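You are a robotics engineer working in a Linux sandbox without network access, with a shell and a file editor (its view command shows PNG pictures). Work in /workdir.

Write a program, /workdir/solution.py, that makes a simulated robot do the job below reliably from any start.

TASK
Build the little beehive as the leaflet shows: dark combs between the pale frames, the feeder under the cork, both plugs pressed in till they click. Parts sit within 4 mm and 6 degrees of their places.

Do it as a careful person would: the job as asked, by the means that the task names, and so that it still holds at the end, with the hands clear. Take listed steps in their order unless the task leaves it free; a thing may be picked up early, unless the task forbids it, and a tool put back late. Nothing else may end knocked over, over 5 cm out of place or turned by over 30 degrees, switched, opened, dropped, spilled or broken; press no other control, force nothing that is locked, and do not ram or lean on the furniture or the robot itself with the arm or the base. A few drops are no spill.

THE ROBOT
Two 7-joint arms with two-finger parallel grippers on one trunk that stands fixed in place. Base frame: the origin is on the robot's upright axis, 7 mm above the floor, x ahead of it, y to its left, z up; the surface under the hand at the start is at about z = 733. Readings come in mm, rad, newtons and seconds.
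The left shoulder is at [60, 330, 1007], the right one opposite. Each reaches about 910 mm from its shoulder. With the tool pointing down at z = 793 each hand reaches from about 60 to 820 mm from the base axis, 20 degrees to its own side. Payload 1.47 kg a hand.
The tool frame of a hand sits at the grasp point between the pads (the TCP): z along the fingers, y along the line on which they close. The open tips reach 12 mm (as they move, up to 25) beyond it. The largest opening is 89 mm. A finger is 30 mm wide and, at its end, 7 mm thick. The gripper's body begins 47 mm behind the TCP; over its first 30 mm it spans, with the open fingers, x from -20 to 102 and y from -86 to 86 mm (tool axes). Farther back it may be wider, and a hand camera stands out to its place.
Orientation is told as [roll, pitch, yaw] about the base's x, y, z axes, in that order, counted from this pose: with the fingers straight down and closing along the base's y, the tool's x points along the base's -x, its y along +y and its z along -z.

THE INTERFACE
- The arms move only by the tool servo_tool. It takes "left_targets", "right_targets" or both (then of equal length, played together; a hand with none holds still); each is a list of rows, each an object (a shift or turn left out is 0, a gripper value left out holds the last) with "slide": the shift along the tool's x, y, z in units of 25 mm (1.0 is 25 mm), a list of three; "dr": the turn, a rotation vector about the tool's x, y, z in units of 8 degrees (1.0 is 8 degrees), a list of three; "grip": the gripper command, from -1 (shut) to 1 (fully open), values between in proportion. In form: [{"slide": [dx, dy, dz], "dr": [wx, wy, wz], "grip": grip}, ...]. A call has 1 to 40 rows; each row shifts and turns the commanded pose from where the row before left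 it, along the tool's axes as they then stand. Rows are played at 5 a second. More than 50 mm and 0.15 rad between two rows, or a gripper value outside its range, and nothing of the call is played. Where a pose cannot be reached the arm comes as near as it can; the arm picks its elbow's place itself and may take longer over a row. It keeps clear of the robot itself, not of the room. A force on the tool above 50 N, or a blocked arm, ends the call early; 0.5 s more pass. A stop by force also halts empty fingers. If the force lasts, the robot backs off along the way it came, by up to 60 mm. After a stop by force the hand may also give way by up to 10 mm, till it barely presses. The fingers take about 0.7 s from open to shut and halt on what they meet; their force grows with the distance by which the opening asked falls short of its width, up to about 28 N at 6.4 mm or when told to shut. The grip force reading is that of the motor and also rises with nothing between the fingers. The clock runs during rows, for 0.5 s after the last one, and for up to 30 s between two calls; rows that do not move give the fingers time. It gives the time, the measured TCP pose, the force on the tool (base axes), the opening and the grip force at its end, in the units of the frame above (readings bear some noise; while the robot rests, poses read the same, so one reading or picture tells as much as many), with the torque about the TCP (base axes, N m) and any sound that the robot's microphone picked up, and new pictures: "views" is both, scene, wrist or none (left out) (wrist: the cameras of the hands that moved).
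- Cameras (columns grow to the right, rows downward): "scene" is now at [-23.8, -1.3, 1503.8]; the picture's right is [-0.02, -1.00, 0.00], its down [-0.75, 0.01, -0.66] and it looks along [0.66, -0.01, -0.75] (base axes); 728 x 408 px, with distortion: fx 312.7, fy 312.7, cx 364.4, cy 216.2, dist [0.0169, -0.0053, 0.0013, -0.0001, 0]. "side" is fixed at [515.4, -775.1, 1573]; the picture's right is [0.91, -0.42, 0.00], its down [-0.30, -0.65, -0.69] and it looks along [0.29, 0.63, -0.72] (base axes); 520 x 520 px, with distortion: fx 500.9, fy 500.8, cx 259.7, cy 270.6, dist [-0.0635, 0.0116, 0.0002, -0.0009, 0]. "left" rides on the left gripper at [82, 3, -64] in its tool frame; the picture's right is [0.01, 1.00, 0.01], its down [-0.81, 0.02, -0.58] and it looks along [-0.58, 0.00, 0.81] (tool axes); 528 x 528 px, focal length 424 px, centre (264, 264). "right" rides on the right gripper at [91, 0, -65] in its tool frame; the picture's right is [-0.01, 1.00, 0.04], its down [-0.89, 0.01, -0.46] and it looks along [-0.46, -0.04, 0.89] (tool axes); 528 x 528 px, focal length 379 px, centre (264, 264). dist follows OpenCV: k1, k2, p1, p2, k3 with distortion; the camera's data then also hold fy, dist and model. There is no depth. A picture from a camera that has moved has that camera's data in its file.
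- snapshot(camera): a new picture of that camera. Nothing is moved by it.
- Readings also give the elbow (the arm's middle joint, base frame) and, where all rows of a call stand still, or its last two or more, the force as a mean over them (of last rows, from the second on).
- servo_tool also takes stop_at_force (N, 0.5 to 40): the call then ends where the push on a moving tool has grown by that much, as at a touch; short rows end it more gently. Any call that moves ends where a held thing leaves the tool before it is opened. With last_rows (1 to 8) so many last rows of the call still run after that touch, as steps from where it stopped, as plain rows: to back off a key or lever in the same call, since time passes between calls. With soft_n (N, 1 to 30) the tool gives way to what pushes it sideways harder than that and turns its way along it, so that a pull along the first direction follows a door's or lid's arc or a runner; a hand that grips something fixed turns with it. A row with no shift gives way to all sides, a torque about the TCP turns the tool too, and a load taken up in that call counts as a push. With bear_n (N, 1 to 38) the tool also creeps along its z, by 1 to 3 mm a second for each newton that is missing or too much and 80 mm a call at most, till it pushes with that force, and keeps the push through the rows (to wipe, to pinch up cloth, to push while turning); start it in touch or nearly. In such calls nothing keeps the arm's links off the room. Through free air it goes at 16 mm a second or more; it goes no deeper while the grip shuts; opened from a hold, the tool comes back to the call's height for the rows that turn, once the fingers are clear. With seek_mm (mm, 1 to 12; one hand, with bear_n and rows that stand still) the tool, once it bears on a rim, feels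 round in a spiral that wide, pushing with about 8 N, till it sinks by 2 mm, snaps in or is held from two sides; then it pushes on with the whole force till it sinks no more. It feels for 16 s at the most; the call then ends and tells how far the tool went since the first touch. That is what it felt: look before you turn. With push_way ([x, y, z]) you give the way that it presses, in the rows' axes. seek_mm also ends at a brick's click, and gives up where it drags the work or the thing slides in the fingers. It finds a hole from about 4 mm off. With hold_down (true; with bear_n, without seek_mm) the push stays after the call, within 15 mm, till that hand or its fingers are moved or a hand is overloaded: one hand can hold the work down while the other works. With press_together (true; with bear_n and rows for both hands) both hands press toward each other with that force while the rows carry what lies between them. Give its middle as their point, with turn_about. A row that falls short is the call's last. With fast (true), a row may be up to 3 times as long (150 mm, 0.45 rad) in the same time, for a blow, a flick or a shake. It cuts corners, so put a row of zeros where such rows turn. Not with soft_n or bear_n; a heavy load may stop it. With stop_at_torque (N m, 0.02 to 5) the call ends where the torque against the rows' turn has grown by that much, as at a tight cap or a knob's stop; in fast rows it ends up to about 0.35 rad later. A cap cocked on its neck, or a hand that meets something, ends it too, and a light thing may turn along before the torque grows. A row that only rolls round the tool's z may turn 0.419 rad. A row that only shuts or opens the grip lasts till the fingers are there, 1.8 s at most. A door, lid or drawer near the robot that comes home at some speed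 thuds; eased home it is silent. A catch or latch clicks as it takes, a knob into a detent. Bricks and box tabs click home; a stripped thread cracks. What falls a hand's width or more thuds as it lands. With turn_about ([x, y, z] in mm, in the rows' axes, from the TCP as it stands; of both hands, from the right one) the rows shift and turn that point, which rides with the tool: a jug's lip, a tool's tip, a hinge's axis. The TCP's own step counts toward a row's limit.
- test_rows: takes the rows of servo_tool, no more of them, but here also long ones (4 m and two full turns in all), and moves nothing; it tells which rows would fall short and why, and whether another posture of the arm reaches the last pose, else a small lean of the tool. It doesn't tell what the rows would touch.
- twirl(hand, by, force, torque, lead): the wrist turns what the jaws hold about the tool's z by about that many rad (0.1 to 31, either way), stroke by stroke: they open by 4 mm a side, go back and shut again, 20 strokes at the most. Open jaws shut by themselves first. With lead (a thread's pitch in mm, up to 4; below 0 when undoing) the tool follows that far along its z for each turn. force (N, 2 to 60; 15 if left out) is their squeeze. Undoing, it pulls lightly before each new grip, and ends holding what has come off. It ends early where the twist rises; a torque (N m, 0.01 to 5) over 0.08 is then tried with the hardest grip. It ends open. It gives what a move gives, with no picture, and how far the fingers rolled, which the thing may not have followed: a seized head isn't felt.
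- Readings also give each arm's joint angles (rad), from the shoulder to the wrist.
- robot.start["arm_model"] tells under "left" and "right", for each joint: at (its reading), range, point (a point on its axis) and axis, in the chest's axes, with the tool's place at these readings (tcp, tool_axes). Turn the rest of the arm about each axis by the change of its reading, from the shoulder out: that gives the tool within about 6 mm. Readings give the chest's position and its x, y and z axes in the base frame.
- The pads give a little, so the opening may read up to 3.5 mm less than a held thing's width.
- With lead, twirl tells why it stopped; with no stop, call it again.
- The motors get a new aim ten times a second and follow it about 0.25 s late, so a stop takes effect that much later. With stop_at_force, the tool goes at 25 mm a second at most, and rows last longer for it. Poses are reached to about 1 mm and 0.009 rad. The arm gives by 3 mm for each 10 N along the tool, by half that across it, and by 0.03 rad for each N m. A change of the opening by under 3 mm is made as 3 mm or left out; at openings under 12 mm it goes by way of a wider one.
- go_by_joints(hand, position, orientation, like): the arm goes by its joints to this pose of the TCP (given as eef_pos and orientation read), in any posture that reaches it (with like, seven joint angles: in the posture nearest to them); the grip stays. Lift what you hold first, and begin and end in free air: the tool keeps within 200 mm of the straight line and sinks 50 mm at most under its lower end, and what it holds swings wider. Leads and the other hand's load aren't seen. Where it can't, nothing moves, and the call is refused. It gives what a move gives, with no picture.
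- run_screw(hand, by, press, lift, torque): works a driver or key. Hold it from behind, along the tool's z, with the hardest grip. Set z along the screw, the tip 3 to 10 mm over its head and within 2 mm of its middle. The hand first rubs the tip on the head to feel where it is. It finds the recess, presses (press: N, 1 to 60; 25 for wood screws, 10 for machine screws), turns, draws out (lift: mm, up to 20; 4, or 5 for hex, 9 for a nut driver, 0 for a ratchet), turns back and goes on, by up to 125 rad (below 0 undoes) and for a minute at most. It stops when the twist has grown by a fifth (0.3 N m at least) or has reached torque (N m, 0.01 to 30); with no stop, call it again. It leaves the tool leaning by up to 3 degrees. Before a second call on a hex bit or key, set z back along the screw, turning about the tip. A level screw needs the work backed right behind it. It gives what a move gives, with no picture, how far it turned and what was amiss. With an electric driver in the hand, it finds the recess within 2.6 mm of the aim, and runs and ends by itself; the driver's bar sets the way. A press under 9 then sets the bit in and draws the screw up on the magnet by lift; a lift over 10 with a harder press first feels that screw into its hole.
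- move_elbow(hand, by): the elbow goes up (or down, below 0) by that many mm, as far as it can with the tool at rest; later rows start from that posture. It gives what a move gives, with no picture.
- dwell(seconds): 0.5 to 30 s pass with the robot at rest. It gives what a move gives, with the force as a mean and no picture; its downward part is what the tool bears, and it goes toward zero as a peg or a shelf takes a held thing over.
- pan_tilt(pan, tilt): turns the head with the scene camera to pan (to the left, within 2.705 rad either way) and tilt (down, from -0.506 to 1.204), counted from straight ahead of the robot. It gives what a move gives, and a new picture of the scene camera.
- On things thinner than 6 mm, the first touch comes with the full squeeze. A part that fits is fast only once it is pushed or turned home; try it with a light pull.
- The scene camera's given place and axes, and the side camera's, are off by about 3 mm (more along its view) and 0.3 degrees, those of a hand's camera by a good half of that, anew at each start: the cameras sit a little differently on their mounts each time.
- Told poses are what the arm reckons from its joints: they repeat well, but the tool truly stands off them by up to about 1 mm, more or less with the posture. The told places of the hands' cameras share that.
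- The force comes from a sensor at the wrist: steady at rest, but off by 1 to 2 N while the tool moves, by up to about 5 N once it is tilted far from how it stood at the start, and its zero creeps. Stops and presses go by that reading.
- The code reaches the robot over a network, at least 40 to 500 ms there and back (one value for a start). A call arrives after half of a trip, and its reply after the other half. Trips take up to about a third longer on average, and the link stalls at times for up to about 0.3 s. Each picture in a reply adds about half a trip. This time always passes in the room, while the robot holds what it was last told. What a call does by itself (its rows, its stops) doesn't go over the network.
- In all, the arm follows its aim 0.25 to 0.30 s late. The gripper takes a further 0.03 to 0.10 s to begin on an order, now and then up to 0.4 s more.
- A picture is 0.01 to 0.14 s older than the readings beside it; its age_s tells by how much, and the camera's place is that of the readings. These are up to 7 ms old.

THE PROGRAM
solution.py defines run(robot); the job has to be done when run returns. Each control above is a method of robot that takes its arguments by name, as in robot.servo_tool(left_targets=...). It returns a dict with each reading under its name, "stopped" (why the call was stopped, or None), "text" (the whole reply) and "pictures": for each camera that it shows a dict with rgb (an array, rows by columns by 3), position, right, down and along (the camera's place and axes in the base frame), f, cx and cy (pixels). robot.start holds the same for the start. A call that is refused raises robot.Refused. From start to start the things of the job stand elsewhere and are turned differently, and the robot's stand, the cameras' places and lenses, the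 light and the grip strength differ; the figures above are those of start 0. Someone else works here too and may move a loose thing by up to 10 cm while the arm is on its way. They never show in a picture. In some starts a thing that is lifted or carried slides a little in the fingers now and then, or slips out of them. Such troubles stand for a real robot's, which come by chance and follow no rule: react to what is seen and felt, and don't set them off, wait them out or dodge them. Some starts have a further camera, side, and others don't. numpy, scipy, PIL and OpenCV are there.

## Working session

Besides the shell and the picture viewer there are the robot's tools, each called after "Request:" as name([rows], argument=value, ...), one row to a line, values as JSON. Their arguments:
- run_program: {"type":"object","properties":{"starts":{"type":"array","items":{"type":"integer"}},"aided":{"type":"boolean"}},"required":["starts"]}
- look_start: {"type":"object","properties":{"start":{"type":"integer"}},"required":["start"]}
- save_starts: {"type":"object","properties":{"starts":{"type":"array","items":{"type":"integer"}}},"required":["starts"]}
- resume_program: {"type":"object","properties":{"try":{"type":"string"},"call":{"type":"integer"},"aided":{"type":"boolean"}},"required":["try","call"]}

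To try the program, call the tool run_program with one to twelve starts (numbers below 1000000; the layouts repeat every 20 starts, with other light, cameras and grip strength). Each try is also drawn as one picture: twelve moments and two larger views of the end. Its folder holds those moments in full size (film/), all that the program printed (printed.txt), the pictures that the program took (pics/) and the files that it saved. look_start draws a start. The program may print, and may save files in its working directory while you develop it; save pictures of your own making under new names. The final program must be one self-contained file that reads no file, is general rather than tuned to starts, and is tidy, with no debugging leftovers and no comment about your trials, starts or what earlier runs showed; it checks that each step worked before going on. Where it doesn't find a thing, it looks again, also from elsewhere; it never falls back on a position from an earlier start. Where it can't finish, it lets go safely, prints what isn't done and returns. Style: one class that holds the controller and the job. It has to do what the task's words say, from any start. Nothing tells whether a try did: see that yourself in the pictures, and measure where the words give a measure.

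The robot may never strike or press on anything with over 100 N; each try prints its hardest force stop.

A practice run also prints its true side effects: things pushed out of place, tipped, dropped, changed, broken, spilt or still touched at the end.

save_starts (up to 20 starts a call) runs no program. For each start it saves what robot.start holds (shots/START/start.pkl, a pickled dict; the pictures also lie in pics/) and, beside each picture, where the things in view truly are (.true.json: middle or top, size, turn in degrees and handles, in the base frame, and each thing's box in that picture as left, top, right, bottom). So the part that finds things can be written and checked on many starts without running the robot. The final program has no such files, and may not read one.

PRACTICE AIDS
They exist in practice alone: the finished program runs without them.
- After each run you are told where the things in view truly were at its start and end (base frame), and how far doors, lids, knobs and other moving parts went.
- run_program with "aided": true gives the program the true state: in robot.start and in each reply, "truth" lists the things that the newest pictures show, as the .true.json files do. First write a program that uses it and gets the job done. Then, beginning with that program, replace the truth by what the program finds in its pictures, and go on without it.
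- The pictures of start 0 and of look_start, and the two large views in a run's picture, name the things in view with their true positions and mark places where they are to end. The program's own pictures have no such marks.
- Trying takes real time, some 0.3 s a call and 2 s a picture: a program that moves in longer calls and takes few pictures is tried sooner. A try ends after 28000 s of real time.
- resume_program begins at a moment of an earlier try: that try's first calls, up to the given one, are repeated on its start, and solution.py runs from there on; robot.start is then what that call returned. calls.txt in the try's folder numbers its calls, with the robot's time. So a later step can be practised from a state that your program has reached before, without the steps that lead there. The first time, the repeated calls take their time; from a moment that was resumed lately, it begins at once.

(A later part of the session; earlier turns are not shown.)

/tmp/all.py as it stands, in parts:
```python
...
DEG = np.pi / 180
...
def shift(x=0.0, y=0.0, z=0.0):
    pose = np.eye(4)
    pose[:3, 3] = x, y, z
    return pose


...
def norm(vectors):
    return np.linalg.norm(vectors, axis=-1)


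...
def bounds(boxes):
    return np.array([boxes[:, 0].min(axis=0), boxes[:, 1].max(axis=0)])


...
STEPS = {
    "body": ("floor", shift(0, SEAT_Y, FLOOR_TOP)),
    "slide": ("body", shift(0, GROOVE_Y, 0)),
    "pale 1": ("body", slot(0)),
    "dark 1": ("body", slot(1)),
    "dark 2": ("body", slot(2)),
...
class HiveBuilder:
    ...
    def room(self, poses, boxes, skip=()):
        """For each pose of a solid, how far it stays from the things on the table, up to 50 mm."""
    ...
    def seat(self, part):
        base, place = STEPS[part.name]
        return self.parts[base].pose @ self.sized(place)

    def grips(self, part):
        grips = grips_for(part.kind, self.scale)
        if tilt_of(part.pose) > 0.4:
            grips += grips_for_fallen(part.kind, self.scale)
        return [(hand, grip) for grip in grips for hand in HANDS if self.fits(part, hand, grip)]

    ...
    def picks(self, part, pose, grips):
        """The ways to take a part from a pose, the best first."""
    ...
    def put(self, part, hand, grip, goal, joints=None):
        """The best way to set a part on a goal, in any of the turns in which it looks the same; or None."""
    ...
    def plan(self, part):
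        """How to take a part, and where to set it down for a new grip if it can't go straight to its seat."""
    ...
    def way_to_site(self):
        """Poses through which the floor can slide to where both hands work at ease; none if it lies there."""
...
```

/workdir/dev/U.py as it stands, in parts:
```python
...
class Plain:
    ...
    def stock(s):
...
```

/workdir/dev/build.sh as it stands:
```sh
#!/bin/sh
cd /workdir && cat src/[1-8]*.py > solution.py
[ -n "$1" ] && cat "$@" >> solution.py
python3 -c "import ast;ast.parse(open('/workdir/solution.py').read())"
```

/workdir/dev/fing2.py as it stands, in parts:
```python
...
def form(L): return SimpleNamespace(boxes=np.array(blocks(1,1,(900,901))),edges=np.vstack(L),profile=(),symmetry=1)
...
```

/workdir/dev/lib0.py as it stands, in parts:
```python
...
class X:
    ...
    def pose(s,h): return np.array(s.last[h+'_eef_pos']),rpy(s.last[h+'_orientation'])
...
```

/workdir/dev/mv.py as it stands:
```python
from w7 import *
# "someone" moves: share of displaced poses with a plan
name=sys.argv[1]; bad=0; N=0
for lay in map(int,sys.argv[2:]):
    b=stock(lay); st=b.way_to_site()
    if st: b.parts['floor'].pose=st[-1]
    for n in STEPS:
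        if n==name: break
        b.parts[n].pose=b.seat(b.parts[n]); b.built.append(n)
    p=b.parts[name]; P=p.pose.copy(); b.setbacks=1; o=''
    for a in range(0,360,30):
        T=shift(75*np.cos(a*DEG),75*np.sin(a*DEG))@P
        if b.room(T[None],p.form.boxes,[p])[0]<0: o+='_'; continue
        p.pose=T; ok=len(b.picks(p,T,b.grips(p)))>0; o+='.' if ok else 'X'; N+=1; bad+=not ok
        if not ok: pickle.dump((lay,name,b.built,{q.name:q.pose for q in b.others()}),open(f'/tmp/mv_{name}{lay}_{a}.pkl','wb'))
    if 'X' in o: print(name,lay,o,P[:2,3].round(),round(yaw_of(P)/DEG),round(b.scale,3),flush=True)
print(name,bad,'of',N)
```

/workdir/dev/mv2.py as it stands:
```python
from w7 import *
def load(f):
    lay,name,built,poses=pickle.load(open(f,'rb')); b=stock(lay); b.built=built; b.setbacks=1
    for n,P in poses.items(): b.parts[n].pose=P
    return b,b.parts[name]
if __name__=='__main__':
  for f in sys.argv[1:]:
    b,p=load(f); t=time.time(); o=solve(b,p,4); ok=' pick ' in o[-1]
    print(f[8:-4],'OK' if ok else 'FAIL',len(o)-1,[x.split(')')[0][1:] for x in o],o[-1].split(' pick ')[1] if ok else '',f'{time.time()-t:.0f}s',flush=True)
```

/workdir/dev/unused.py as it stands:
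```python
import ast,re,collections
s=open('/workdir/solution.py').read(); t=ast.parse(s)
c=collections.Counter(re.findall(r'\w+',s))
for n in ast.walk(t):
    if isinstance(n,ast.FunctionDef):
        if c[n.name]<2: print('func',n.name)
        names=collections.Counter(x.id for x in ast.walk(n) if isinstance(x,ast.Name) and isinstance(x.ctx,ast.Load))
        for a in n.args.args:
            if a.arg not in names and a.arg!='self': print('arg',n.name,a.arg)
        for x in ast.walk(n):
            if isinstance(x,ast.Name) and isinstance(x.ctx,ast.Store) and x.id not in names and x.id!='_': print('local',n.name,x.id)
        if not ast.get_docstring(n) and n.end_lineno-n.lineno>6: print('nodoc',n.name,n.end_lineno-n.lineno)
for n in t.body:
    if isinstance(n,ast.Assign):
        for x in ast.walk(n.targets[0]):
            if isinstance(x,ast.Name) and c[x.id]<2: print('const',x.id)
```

```bash
cd /workdir && grep -A9 "SHOVE " runs/043_start176/log.txt | cut -c1-170; grep -E "TAKE|SEAT|leant" runs/043_start176/log.txt; cut -c1-60 /tmp/a.txt
```

```text
4 SHOVE roof [961.4 167.6 731.3] tilt 0
5    . sl [0 0 0] at [835.3 163.6 999.7] F [0.3 -0.4 -0.8] g 0.0 off [0.4 -0.1 -0.1 0.1]
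6    . gl at [901.3 124.2 852.1] F [0.1 0 -0.6] g 0.0 off [0.3 0.1 0 0.3]
7    . sl [-35.2 0 29.6] stop6 at [901.7 124.3 806.3] F [0.5 -0.4 -1] g 0.0 off [0.7 0.2 0.2 0.3]
8    . sl [-9.2 0 7.7] stop3 at [902.1 123.7 802.4] F [0.9 -0.2 0.4] g 0.0 TOUCH off [1.1 -0.4 8.3 0.3]
9    . sl [-93.9 122 -111.4] bear20 at [763.9 6.8 801.7] F [7.4 4.4 20.1] g 0.0 off [7.3 5.2 -0.7 2.1]
10    . sl [2 -2.6 2.3] at [764.1 6.9 801.7] F [0.6 3.8 21.7] g 0.0 off [4.5 2.8 14.3 1.7]
11    . sl [38.3 0.2 -32.1] at [758 5.8 830.5] F [0.3 -0.2 -1] g 0.0 off [-1.6 1.7 -6.9 0.3]
11 SHOVED roof [0] [815.8 45.5 731.3] 32s
12    . gl at [689.5 42.1 999.9] F [0.6 -0.3 0.1] g 0.0 off [0.5 0.5 0.2 0.2]
16 TAKE roof left cost 4.8 lean 35 width 86.4 t 841.0
43 SEAT roof True [-1.4 -0.1 0 0 0 0.3]
roof15_0 OK 1 ['1003,287,102', '824,352,102'] left 4.6 w86 l
roof15_30 OK 1 ['992,325,102', '814,390,102'] left 4.4 w86 l
roof15_60 OK 1 ['965,352,102', '815,352,102'] left 4.4 w86 l
roof16_0 OK 1 ['973,208,67', '827,86,67'] left 4.9 w86 lean 
roof16_30 OK 1 ['963,245,67', '840,142,67'] left 4.9 w86 lea
roof16_300 OK 1 ['935,143,67', '790,21,67'] right 1.5 w17 le
roof16_330 OK 1 ['963,170,67', '817,48,67'] right 2.9 w17 le
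roof16_60 OK 1 ['935,273,67', '840,108,67'] left 4.8 w86 lea
```

```bash
cd /workdir; sh dev/build.sh; cat > dev/mv3.py <<'EOF'
from w7 import *
for lay in map(int,sys.argv[1:]):
    o=[]; done={}
    for a in range(0,360,45):
        b=stock(lay); p=b.parts['floor']; T=shift(80*np.cos(a*DEG),80*np.sin(a*DEG))@p.pose
        if b.room(T[None],p.form.boxes,[p])[0]<0: continue
        p.pose=T; st=b.way_to_site()
        if st:
            if any(b.put(p,k.hand,k.grip,st[-1]) for k in b.picks(p,T,b.grips(p))): p.pose=st[-1]
            else: o.append(f'{a}:noslide')
        mid=b.seat(b.parts['body'])[:2,3]; stretch=max(norm(mid-x.shoulder[:2]) for x in b.arms.values()); room=b.room(p.pose[None],bounds(p.form.boxes)[None]+[[0,0,0],[0,0,150]],[p])[0]
        if stretch<600 and room>30 and mid[0]>400: o.append('.'); continue
        bad=[]
        for n in STEPS:
            q=b.parts[n]
            if b.plan(q)[0] is None: bad.append(n)
            q.pose=b.seat(q); b.built.append(n)
        o.append(f'{a}:{mid.round()} s{stretch:.0f} r{room:.0f} BAD {bad}' if bad else 'ok')
    print(lay,*o,flush=True)
EOF
(timeout 560 dev/py mv3.py $(seq 0 9) > /tmp/a.txt 2>&1 & (timeout 500 dev/py mv3.py $(seq 10 19); timeout 60 dev/py mv.py plug $(seq 0 19)) > /tmp/c.txt 2>&1; wait);  cat /tmp/a.txt /tmp/c.txt
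```

```text
0 . .
1 ok .
2 . . .
3 . . . .
4 . . .
5 . . . .
6 . . .
7 . . . .
8 ok .
9 .
10 . . ok
11 . .
12 ok ok
13 . . .
14 .
15 ok . .
16 . .
17 . ok . . .
18 . ok .
19 . . . . . .
plug 8 ...__..X__.. [656.  95.] 0 0.962
```

```bash
cd /workdir; pkill -f mv2.py; pkill -f mv3.py; (timeout 400 dev/py mv.py plug $(seq 9 19) > /tmp/a.txt 2>&1 & timeout 400 dev/py mv2.py /tmp/mv_plug8*.pkl > /tmp/c.txt 2>&1; wait); cat /tmp/a.txt /tmp/c.txt; sh dev/build.sh && dev/py unused.py; awk 'length>120' solution.py; diff -r src_039 src | grep -c '^[<>]'; head -24 solution.py; grep -nE "open\(|pickle|truth|print\(|import " solution.py; grep -c "^class " solution.py; grep -niE "#.*(run |trial|start [0-9])" solution.py
```

```text
plug 14 .__.....XX.. [517. 224.] 0 0.999
plug 15 .__..._.X... [632. 134.] 0 0.965
plug 3 of 92
plug8_210 FAIL 0 ['591,58,0']  9s
func __init__
nodoc __init__ 17
nodoc raised 8
60
"""Builds the little beehive: floor, body, entrance slide, frames, feeder, crown board, plugs, roof.

Parts are found by fitting edge models to the pictures of the hand cameras. Lengths are in mm, angles
in rad, and poses are 4 x 4 matrices in the base frame unless a name says otherwise.
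"""
import contextlib
import functools
import itertools
from types import SimpleNamespace

import cv2
import numpy as np
from scipy import fft, ndimage
from scipy.spatial import KDTree
from scipy.spatial.transform import Rotation

HANDS = ("left", "right")
DEG = np.pi / 180
WIDEST = 89.0  # the fingers' largest opening
GIVE = 0.75  # mm by which the tool lags its aim for each newton that it presses down with
ARM_BALLS = np.array([70, 75, 60, 52, 52, 55, 52, 50, 50, 52, 48, 48.0])  # radii, from the shoulder to the wrist


# ---------------------------------------------------------------- poses
6:import contextlib
7:import functools
8:import itertools
9:from types import SimpleNamespace
11:import cv2
12:import numpy as np
13:from scipy import fft, ndimage
14:from scipy.spatial import KDTree
15:from scipy.spatial.transform import Rotation
1986:        print("Setback:", setback)
2018:        print("Not in place: " + ", ".join(missing) if missing else "The hive is built.")
1
```

```bash
cd /workdir && cat src/[1-8]*.py | cmp - solution.py && echo "final build on disk" && rm -rf src_044 && cp -r src src_044 && md5sum solution.py
```

```text
final build on disk
6b3a40169c2cda9eb4ca512ce43d40ee  solution.py
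```

Request:
run_program(starts=[210,211,212,213,214,215,216,217,218,219])

```text
start 210: the program ran to its end; ended at 789 s after 478 calls; force stops 0; side effects: none; picture: runs/044_start210/film.png
truly, at the start (base frame, mm): hive floor middle [529.0, 32.0, 760.0], turned -112.0 degrees; yellow hive body middle [832.0, -346.0, 803.0], turned -23.0 degrees; pale wax frame middle [587.0, -418.0, 808.0], turned -96.0 degrees; dark comb frame middle [610.0, -200.0, 808.0], turned -96.0 degrees; dark comb frame middle [592.0, -375.0, 808.0], turned -96.0 degrees; dark comb frame middle [597.0, -331.0, 808.0], turned -96.0 degrees; pale wax frame middle [601.0, -288.0, 808.0], turned -96.0 degrees; green feeder middle [606.0, -244.0, 808.0], turned -96.0 degrees; crown board middle [723.0, 5.0, 755.0], turned -105.0 degrees; blue entrance slide middle [585.0, 231.0, 773.0], turned -96.0 degrees; zinc hive roof middle [769.0, 355.0, 778.0], turned 55.0 degrees; cork bung middle [365.0, 116.0, 754.0], turned 34.0 degrees; red cell plug middle [591.0, 284.0, 759.0], turned -96.0 degrees
truly, at the end (base frame, mm): hive floor middle [479.0, 17.0, 760.0], turned -112.0 degrees; yellow hive body middle [489.0, 14.0, 824.0], turned -112.0 degrees; pale wax frame middle [475.0, -35.0, 826.0], turned -112.0 degrees; dark comb frame middle [512.0, 58.0, 826.0], turned -112.0 degrees; dark comb frame middle [487.0, -3.0, 826.0], turned -112.0 degrees; dark comb frame middle [501.0, 27.0, 826.0], turned -112.0 degrees; pale wax frame middle [525.0, 90.0, 826.0], turned -112.0 degrees; green feeder middle [462.0, -65.0, 826.0], turned -113.0 degrees; crown board middle [495.0, 12.0, 885.0], turned -112.0 degrees; blue entrance slide middle [420.0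, 42.0, 794.0], turned 68.0 degrees; zinc hive roof middle [495.0, 14.0, 898.0], turned 68.0 degrees; cork bung middle [463.0, -65.0, 884.0], turned 41.0 degrees; red cell plug middle [495.0, 12.0, 881.0], turned -118.0 degrees
The hive is built.

start 211: the program ran to its end; ended at 920 s after 480 calls; force stops 0; side effects: none; picture: runs/044_start211/film.png
truly, at the start (base frame, mm): hive floor middle [588.0, -40.0, 756.0], turned 53.0 degrees; yellow hive body middle [800.0, -522.0, 799.0], turned 135.0 degrees; pale wax frame middle [578.0, -470.0, 805.0], turned -101.0 degrees; dark comb frame middle [621.0, -252.0, 805.0], turned -101.0 degrees; dark comb frame middle [587.0, -426.0, 805.0], turned -101.0 degrees; dark comb frame middle [595.0, -383.0, 805.0], turned -101.0 degrees; pale wax frame middle [604.0, -339.0, 805.0], turned -101.0 degrees; green feeder middle [613.0, -296.0, 805.0], turned -101.0 degrees; crown board middle [826.0, -149.0, 751.0], turned -97.0 degrees; blue entrance slide middle [636.0, 181.0, 769.0], turned -101.0 degrees; zinc hive roof middle [869.0, 218.0, 774.0], turned -104.0 degrees; cork bung middle [576.0, 181.0, 751.0], turned 169.0 degrees; red cell plug middle [689.0, 165.0, 754.0], turned 26.0 degrees
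truly, at the end (base frame, mm): hive floor middle [481.0, -17.0, 756.0], turned 53.0 degrees; yellow hive body middle [473.0, -13.0, 821.0], turned 53.0 degrees; pale wax frame middle [500.0, 31.0, 823.0], turned -128.0 degrees; dark comb frame middle [438.0, -50.0, 823.0], turned -127.0 degrees; dark comb frame middle [480.0, 3.0, 823.0], turned -127.0 degrees; dark comb frame middle [459.0, -23.0, 823.0], turned -127.0 degrees; pale wax frame middle [418.0, -76.0, 823.0], turned -127.0 degrees; green feeder middle [520.0, 57.0, 823.0], turned -127.0 degrees; crown board middle [469.0, -9.0, 882.0], turned 52.0 degrees; blue entrance slide middle [534.0, -58.0, 791.0], turned -127.0 degrees; zinc hive roof middle [467.0, -10.0, 896.0], turned -127.0 degrees; cork bung middle [521.0, 58.0, 882.0], turned 162.0 degrees; red cell plug middle [469.0, -9.0, 879.0], turned -11.0 degrees
The hive is built.

start 212: the program ran to its end; ended at 1011 s after 514 calls; force stops 0; side effects: none; picture: runs/044_start212/film.png
truly, at the start (base frame, mm): hive floor middle [563.0, 53.0, 747.0], turned 93.0 degrees; yellow hive body middle [874.0, -286.0, 791.0], turned 62.0 degrees; pale wax frame middle [645.0, -368.0, 797.0], turned -92.0 degrees; dark comb frame middle [652.0, -140.0, 797.0], turned -92.0 degrees; dark comb frame middle [647.0, -323.0, 797.0], turned -92.0 degrees; dark comb frame middle [648.0, -277.0, 797.0], turned -92.0 degrees; pale wax frame middle [650.0, -232.0, 797.0], turned -92.0 degrees; green feeder middle [651.0, -186.0, 797.0], turned -92.0 degrees; crown board middle [818.0, 50.0, 742.0], turned 71.0 degrees; blue entrance slide middle [596.0, 282.0, 761.0], turned -92.0 degrees; zinc hive roof middle [775.0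, 321.0, 766.0], turned -13.0 degrees; cork bung middle [414.0, 201.0, 741.0], turned -67.0 degrees; red cell plug middle [598.0, 337.0, 746.0], turned -92.0 degrees
truly, at the end (base frame, mm): hive floor middle [468.0, 31.0, 747.0], turned 93.0 degrees; yellow hive body middle [459.0, 30.0, 813.0], turned 93.0 degrees; pale wax frame middle [459.0, -56.0, 816.0], turned -87.0 degrees; dark comb frame middle [453.0, 47.0, 816.0], turned -87.0 degrees; dark comb frame middle [456.0, -22.0, 816.0], turned -87.0 degrees; dark comb frame middle [455.0, 13.0, 816.0], turned -87.0 degrees; pale wax frame middle [450.0, 82.0, 816.0], turned -87.0 degrees; green feeder middle [449.0, 116.0, 816.0], turned -87.0 degrees; crown board middle [454.0, 30.0, 877.0], turned 93.0 degrees; blue entrance slide middle [536.0, 35.0, 783.0], turned -87.0 degrees; zinc hive roof middle [454.0, 29.0, 891.0], turned -87.0 degrees; cork bung middle [449.0, 116.0, 876.0], turned -94.0 degrees; red cell plug middle [454.0, 30.0, 873.0], turned -148.0 degrees
The hive is built.

start 213: the program ran to its end; ended at 935 s after 515 calls; force stops 0; side effects: none; picture: runs/044_start213/film.png
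truly, at the start (base frame, mm): hive floor middle [481.0, -39.0, 748.0], turned 95.0 degrees; yellow hive body middle [811.0, -411.0, 792.0], turned -76.0 degrees; pale wax frame middle [605.0, -430.0, 798.0], turned -97.0 degrees; dark comb frame middle [631.0, -204.0, 798.0], turned -97.0 degrees; dark comb frame middle [610.0, -385.0, 798.0], turned -97.0 degrees; dark comb frame middle [615.0, -339.0, 798.0], turned -97.0 degrees; pale wax frame middle [621.0, -294.0, 798.0], turned -97.0 degrees; green feeder middle [626.0, -249.0, 798.0], turned -97.0 degrees; crown board middle [709.0, -46.0, 743.0], turned -174.0 degrees; blue entrance slide middle [611.0, 222.0, 762.0], turned -97.0 degrees; zinc hive roof middle [815.0, 368.0, 767.0], turned 180.0 degrees; cork bung middle [517.0, 160.0, 742.0], turned 24.0 degrees; red cell plug middle [624.0, 156.0, 745.0], turned -14.0 degrees
truly, at the end (base frame, mm): hive floor middle [464.0, -15.0, 748.0], turned 96.0 degrees; yellow hive body middle [455.0, -17.0, 814.0], turned 96.0 degrees; pale wax frame middle [444.0, 34.0, 817.0], turned -84.0 degrees; dark comb frame middle [454.0, -69.0, 817.0], turned -83.0 degrees; dark comb frame middle [452.0, -34.0, 817.0], turned -84.0 degrees; dark comb frame middle [448.0, 0.0, 817.0], turned -84.0 degrees; pale wax frame middle [458.0, -103.0, 817.0], turned -84.0 degrees; green feeder middle [439.0, 68.0, 817.0], turned -84.0 degrees; crown board middle [449.0, -17.0, 878.0], turned 96.0 degrees; blue entrance slide middle [531.0, -9.0, 784.0], turned -84.0 degrees; zinc hive roof middle [449.0, -17.0, 892.0], turned 96.0 degrees; cork bung middle [440.0, 69.0, 877.0], turned -30.0 degrees; red cell plug middle [449.0, -17.0, 874.0], turned -37.0 degrees
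Setback: the floor is no longer where it was
The hive is built.

start 214: the program ran to its end; ended at 1002 s after 524 calls; force stops 0; side effects: none; picture: runs/044_start214/film.png
truly, at the start (base frame, mm): hive floor middle [572.0, 41.0, 748.0], turned 66.0 degrees; yellow hive body middle [891.0, -330.0, 793.0], turned -64.0 degrees; pale wax frame middle [602.0, -365.0, 799.0], turned -94.0 degrees; dark comb frame middle [620.0, -138.0, 799.0], turned -94.0 degrees; dark comb frame middle [606.0, -319.0, 799.0], turned -94.0 degrees; dark comb frame middle [609.0, -274.0, 799.0], turned -94.0 degrees; pale wax frame middle [613.0, -228.0, 799.0], turned -94.0 degrees; green feeder middle [616.0, -183.0, 799.0], turned -94.0 degrees; crown board middle [814.0, 45.0, 744.0], turned -96.0 degrees; blue entrance slide middle [582.0, 287.0, 762.0], turned -94.0 degrees; zinc hive roof middle [776.0, 319.0, 767.0], turned -99.0 degrees; cork bung middle [493.0, 452.0, 743.0], turned 31.0 degrees; red cell plug middle [517.0, 224.0, 746.0], turned -65.0 degrees
truly, at the end (base frame, mm): hive floor middle [476.0, 56.0, 748.0], turned 65.0 degrees; yellow hive body middle [467.0, 60.0, 815.0], turned 65.0 degrees; pale wax frame middle [484.0, 108.0, 818.0], turned -115.0 degrees; dark comb frame middle [454.0, 46.0, 818.0], turned -115.0 degrees; dark comb frame middle [440.0, 15.0, 818.0], turned -115.0 degrees; dark comb frame middle [469.0, 78.0, 818.0], turned -114.0 degrees; pale wax frame middle [426.0, -17.0, 818.0], turned -115.0 degrees; green feeder middle [497.0, 140.0, 818.0], turned -115.0 degrees; crown board middle [461.0, 61.0, 878.0], turned 65.0 degrees; blue entrance slide middle [537.0, 28.0, 784.0], turned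 -115.0 degrees; zinc hive roof middle [463.0, 63.0, 892.0], turned -114.0 degrees; cork bung middle [497.0, 140.0, 877.0], turned -54.0 degrees; red cell plug middle [461.0, 61.0, 875.0], turned -59.0 degrees
Setback: the floor is no longer where it was
The hive is built.

start 215: the program ran to its end; ended at 967 s after 551 calls; force stops 0; side effects: none; picture: runs/044_start215/film.png
truly, at the start (base frame, mm): hive floor middle [544.0, -49.0, 761.0], turned 66.0 degrees; yellow hive body middle [861.0, -389.0, 804.0], turned 50.0 degrees; pale wax frame middle [592.0, -460.0, 810.0], turned -104.0 degrees; dark comb frame middle [645.0, -246.0, 810.0], turned -104.0 degrees; dark comb frame middle [603.0, -417.0, 810.0], turned -104.0 degrees; dark comb frame middle [614.0, -374.0, 810.0], turned -104.0 degrees; pale wax frame middle [624.0, -331.0, 810.0], turned -104.0 degrees; green feeder middle [635.0, -289.0, 810.0], turned -104.0 degrees; crown board middle [779.0, -98.0, 756.0], turned -102.0 degrees; blue entrance slide middle [679.0, 184.0, 774.0], turned -104.0 degrees; zinc hive roof middle [928.0, 288.0, 779.0], turned -78.0 degrees; cork bung middle [576.0, 139.0, 756.0], turned -136.0 degrees; red cell plug middle [633.0, 134.0, 758.0], turned -134.0 degrees
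truly, at the end (base frame, mm): hive floor middle [475.0, 9.0, 761.0], turned 67.0 degrees; yellow hive body middle [466.0, 13.0, 825.0], turned 67.0 degrees; pale wax frame middle [481.0, 61.0, 828.0], turned -113.0 degrees; dark comb frame middle [467.0, 31.0, 828.0], turned -113.0 degrees; dark comb frame middle [442.0, -31.0, 828.0], turned -113.0 degrees; dark comb frame middle [455.0, -1.0, 828.0], turned -113.0 degrees; pale wax frame middle [429.0, -63.0, 828.0], turned -113.0 degrees; green feeder middle [493.0, 92.0, 828.0], turned -113.0 degrees; crown board middle [462.0, 15.0, 886.0], turned 67.0 degrees; blue entrance slide middle [535.0, -16.0, 795.0], turned -112.0 degrees; zinc hive roof middle [461.0, 15.0, 899.0], turned 67.0 degrees; cork bung middle [494.0, 92.0, 885.0], turned -98.0 degrees; red cell plug middle [462.0, 15.0, 883.0], turned -156.0 degrees
Setback: the floor is no longer where it was
The hive is built.

start 216: the program ran to its end; ended at 1071 s after 680 calls; force stops 0; side effects: none; picture: runs/044_start216/film.png
truly, at the start (base frame, mm): hive floor middle [634.0, -109.0, 745.0], turned 166.0 degrees; yellow hive body middle [889.0, -407.0, 788.0], turned 170.0 degrees; pale wax frame middle [622.0, -475.0, 794.0], turned -105.0 degrees; dark comb frame middle [678.0, -262.0, 794.0], turned -105.0 degrees; dark comb frame middle [633.0, -432.0, 794.0], turned -105.0 degrees; dark comb frame middle [644.0, -390.0, 794.0], turned -105.0 degrees; pale wax frame middle [655.0, -347.0, 794.0], turned -105.0 degrees; green feeder middle [667.0, -304.0, 794.0], turned -105.0 degrees; crown board middle [879.0, -128.0, 741.0], turned -109.0 degrees; blue entrance slide middle [717.0, 168.0, 759.0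], turned -105.0 degrees; zinc hive roof middle [898.0, 206.0, 764.0], turned -113.0 degrees; cork bung middle [617.0, 62.0, 740.0], turned 84.0 degrees; red cell plug middle [694.0, 70.0, 743.0], turned 0.0 degrees
truly, at the end (base frame, mm): hive floor middle [482.0, -74.0, 745.0], turned 170.0 degrees; yellow hive body middle [481.0, -85.0, 810.0], turned 170.0 degrees; pale wax frame middle [431.0, -81.0, 812.0], turned -10.0 degrees; dark comb frame middle [497.0, -92.0, 812.0], turned -10.0 degrees; dark comb frame middle [463.0, -86.0, 812.0], turned -10.0 degrees; dark comb frame middle [530.0, -98.0, 812.0], turned -10.0 degrees; pale wax frame middle [562.0, -106.0, 812.0], turned -10.0 degrees; green feeder middle [398.0, -74.0, 812.0], turned -10.0 degrees; crown board middle [479.0, -90.0, 871.0], turned 170.0 degrees; blue entrance slide middle [494.0, -11.0, 780.0], turned 170.0 degrees; zinc hive roof middle [482.0, -90.0, 884.0], turned 170.0 degrees; cork bung middle [397.0, -74.0, 870.0], turned 76.0 degrees; red cell plug middle [479.0, -90.0, 868.0], turned -11.0 degrees
Setback: the floor is no longer where it was
Setback: the feeder slipped out of the fingers
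Setback: the roof slipped out of the fingers
Setback: the roof does not sit in its seat
The hive is built.

start 217: the program ran to its end; ended at 879 s after 543 calls; force stops 0; side effects: none; picture: runs/044_start217/film.png
truly, at the start (base frame, mm): hive floor middle [580.0, 70.0, 763.0], turned -84.0 degrees; yellow hive body middle [922.0, -344.0, 805.0], turned -88.0 degrees; pale wax frame middle [712.0, -377.0, 810.0], turned -93.0 degrees; dark comb frame middle [724.0, -164.0, 810.0], turned -93.0 degrees; dark comb frame middle [715.0, -334.0, 810.0], turned -93.0 degrees; dark comb frame middle [717.0, -292.0, 810.0], turned -93.0 degrees; pale wax frame middle [720.0, -249.0, 810.0], turned -93.0 degrees; green feeder middle [722.0, -207.0, 810.0], turned -93.0 degrees; crown board middle [822.0, 146.0, 758.0], turned -177.0 degrees; blue entrance slide middle [679.0, 270.0, 776.0], turned -93.0 degrees; zinc hive roof middle [885.0, 394.0, 781.0], turned 111.0 degrees; cork bung middle [719.0, 382.0, 761.0], turned -141.0 degrees; red cell plug middle [714.0, 306.0, 761.0], turned -97.0 degrees
truly, at the end (base frame, mm): hive floor middle [482.0, 1.0, 763.0], turned -84.0 degrees; yellow hive body middle [492.0, 3.0, 825.0], turned -84.0 degrees; pale wax frame middle [489.0, 85.0, 828.0], turned -84.0 degrees; dark comb frame middle [498.0, -13.0, 828.0], turned -84.0 degrees; dark comb frame middle [492.0, 52.0, 828.0], turned -84.0 degrees; dark comb frame middle [495.0, 20.0, 828.0], turned -84.0 degrees; pale wax frame middle [502.0, -45.0, 828.0], turned -84.0 degrees; green feeder middle [505.0, -77.0, 828.0], turned -84.0 degrees; crown board middle [498.0, 3.0, 884.0], turned -84.0 degrees; blue entrance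 slide middle [420.0, -5.0, 796.0], turned 96.0 degrees; zinc hive roof middle [499.0, 2.0, 897.0], turned 96.0 degrees; cork bung middle [506.0, -78.0, 884.0], turned 163.0 degrees; red cell plug middle [498.0, 3.0, 881.0], turned -121.0 degrees
Setback: the crown slipped out of the fingers
The hive is built.

start 218: the program ran to its end; ended at 800 s after 517 calls; force stops 1, the hardest at 50 N; side effects: none; picture: runs/044_start218/film.png
truly, at the start (base frame, mm): hive floor middle [597.0, 89.0, 750.0], turned 38.0 degrees; yellow hive body middle [910.0, -223.0, 792.0], turned -70.0 degrees; pale wax frame middle [720.0, -332.0, 797.0], turned -85.0 degrees; dark comb frame middle [703.0, -118.0, 797.0], turned -85.0 degrees; dark comb frame middle [717.0, -289.0, 797.0], turned -85.0 degrees; dark comb frame middle [713.0, -246.0, 797.0], turned -85.0 degrees; pale wax frame middle [710.0, -203.0, 797.0], turned -85.0 degrees; green feeder middle [706.0, -160.0, 797.0], turned -85.0 degrees; crown board middle [810.0, 173.0, 745.0], turned -67.0 degrees; blue entrance slide middle [599.0, 305.0, 763.0], turned -85.0 degrees; zinc hive roof middle [760.0, 448.0, 768.0], turned -99.0 degrees; cork bung middle [587.0, 493.0, 745.0], turned -82.0 degrees; red cell plug middle [639.0, 289.0, 747.0], turned -38.0 degrees
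truly, at the end (base frame, mm): hive floor middle [524.0, 22.0, 750.0], turned 38.0 degrees; yellow hive body middle [517.0, 29.0, 812.0], turned 38.0 degrees; pale wax frame middle [449.0, -17.0, 815.0], turned -142.0 degrees; dark comb frame middle [526.0, 43.0, 815.0], turned -142.0 degrees; dark comb frame middle [501.0, 23.0, 815.0], turned -142.0 degrees; dark comb frame middle [476.0, 2.0, 815.0], turned 38.0 degrees; pale wax frame middle [552.0, 64.0, 815.0], turned -142.0 degrees; green feeder middle [578.0, 83.0, 815.0], turned -142.0 degrees; crown board middle [514.0, 32.0, 872.0], turned 38.0 degrees; blue entrance slide middle [563.0, -28.0, 783.0], turned -142.0 degrees; zinc hive roof middle [514.0, 33.0, 885.0], turned -142.0 degrees; cork bung middle [578.0, 82.0, 872.0], turned -135.0 degrees; red cell plug middle [514.0, 32.0, 869.0], turned -61.0 degrees
Setback: the floor slipped out of the fingers
The hive is built.

start 219: the program ran to its end; ended at 807 s after 506 calls; force stops 1, the hardest at 50 N; side effects: none; picture: runs/044_start219/film.png
truly, at the start (base frame, mm): hive floor middle [419.0, 25.0, 765.0], turned 5.0 degrees; yellow hive body middle [875.0, -361.0, 809.0], turned -159.0 degrees; pale wax frame middle [599.0, -416.0, 815.0], turned -93.0 degrees; dark comb frame middle [610.0, -188.0, 815.0], turned -93.0 degrees; dark comb frame middle [601.0, -371.0, 815.0], turned -93.0 degrees; dark comb frame middle [603.0, -325.0, 815.0], turned -93.0 degrees; pale wax frame middle [606.0, -279.0, 815.0], turned -93.0 degrees; green feeder middle [608.0, -234.0, 815.0], turned -93.0 degrees; crown board middle [713.0, -29.0, 760.0], turned 117.0 degrees; blue entrance slide middle [536.0, 233.0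, 779.0], turned -93.0 degrees; zinc hive roof middle [751.0, 303.0, 783.0], turned 13.0 degrees; cork bung middle [454.0, 303.0, 759.0], turned 166.0 degrees; red cell plug middle [612.0, 175.0, 762.0], turned 91.0 degrees
truly, at the end (base frame, mm): hive floor middle [419.0, 25.0, 765.0], turned 5.0 degrees; yellow hive body middle [417.0, 35.0, 831.0], turned 5.0 degrees; pale wax frame middle [469.0, 45.0, 834.0], turned 5.0 degrees; dark comb frame middle [365.0, 36.0, 834.0], turned -175.0 degrees; dark comb frame middle [434.0, 41.0, 834.0], turned 5.0 degrees; dark comb frame middle [400.0, 39.0, 834.0], turned 5.0 degrees; pale wax frame middle [330.0, 32.0, 834.0], turned 4.0 degrees; green feeder middle [503.0, 48.0, 834.0], turned 5.0 degrees; crown board middle [418.0, 40.0, 895.0], turned 5.0 degrees; blue entrance slide middle [424.0, -43.0, 800.0], turned -176.0 degrees; zinc hive roof middle [418.0, 40.0, 909.0], turned 5.0 degrees; cork bung middle [505.0, 46.0, 894.0], turned 140.0 degrees; red cell plug middle [418.0, 40.0, 891.0], turned 95.0 degrees
Setback: the crown is no longer where it was
The hive is built.
```

```bash
cd /workdir && md5sum solution.py && wc solution.py && ls
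```

```text
6b3a40169c2cda9eb4ca512ce43d40ee  solution.py
  2022  13197 109486 solution.py
dev
pics
runs
shots
solution.py
src
src_027
src_032
src_034
src_039
src_044
start0
v
```

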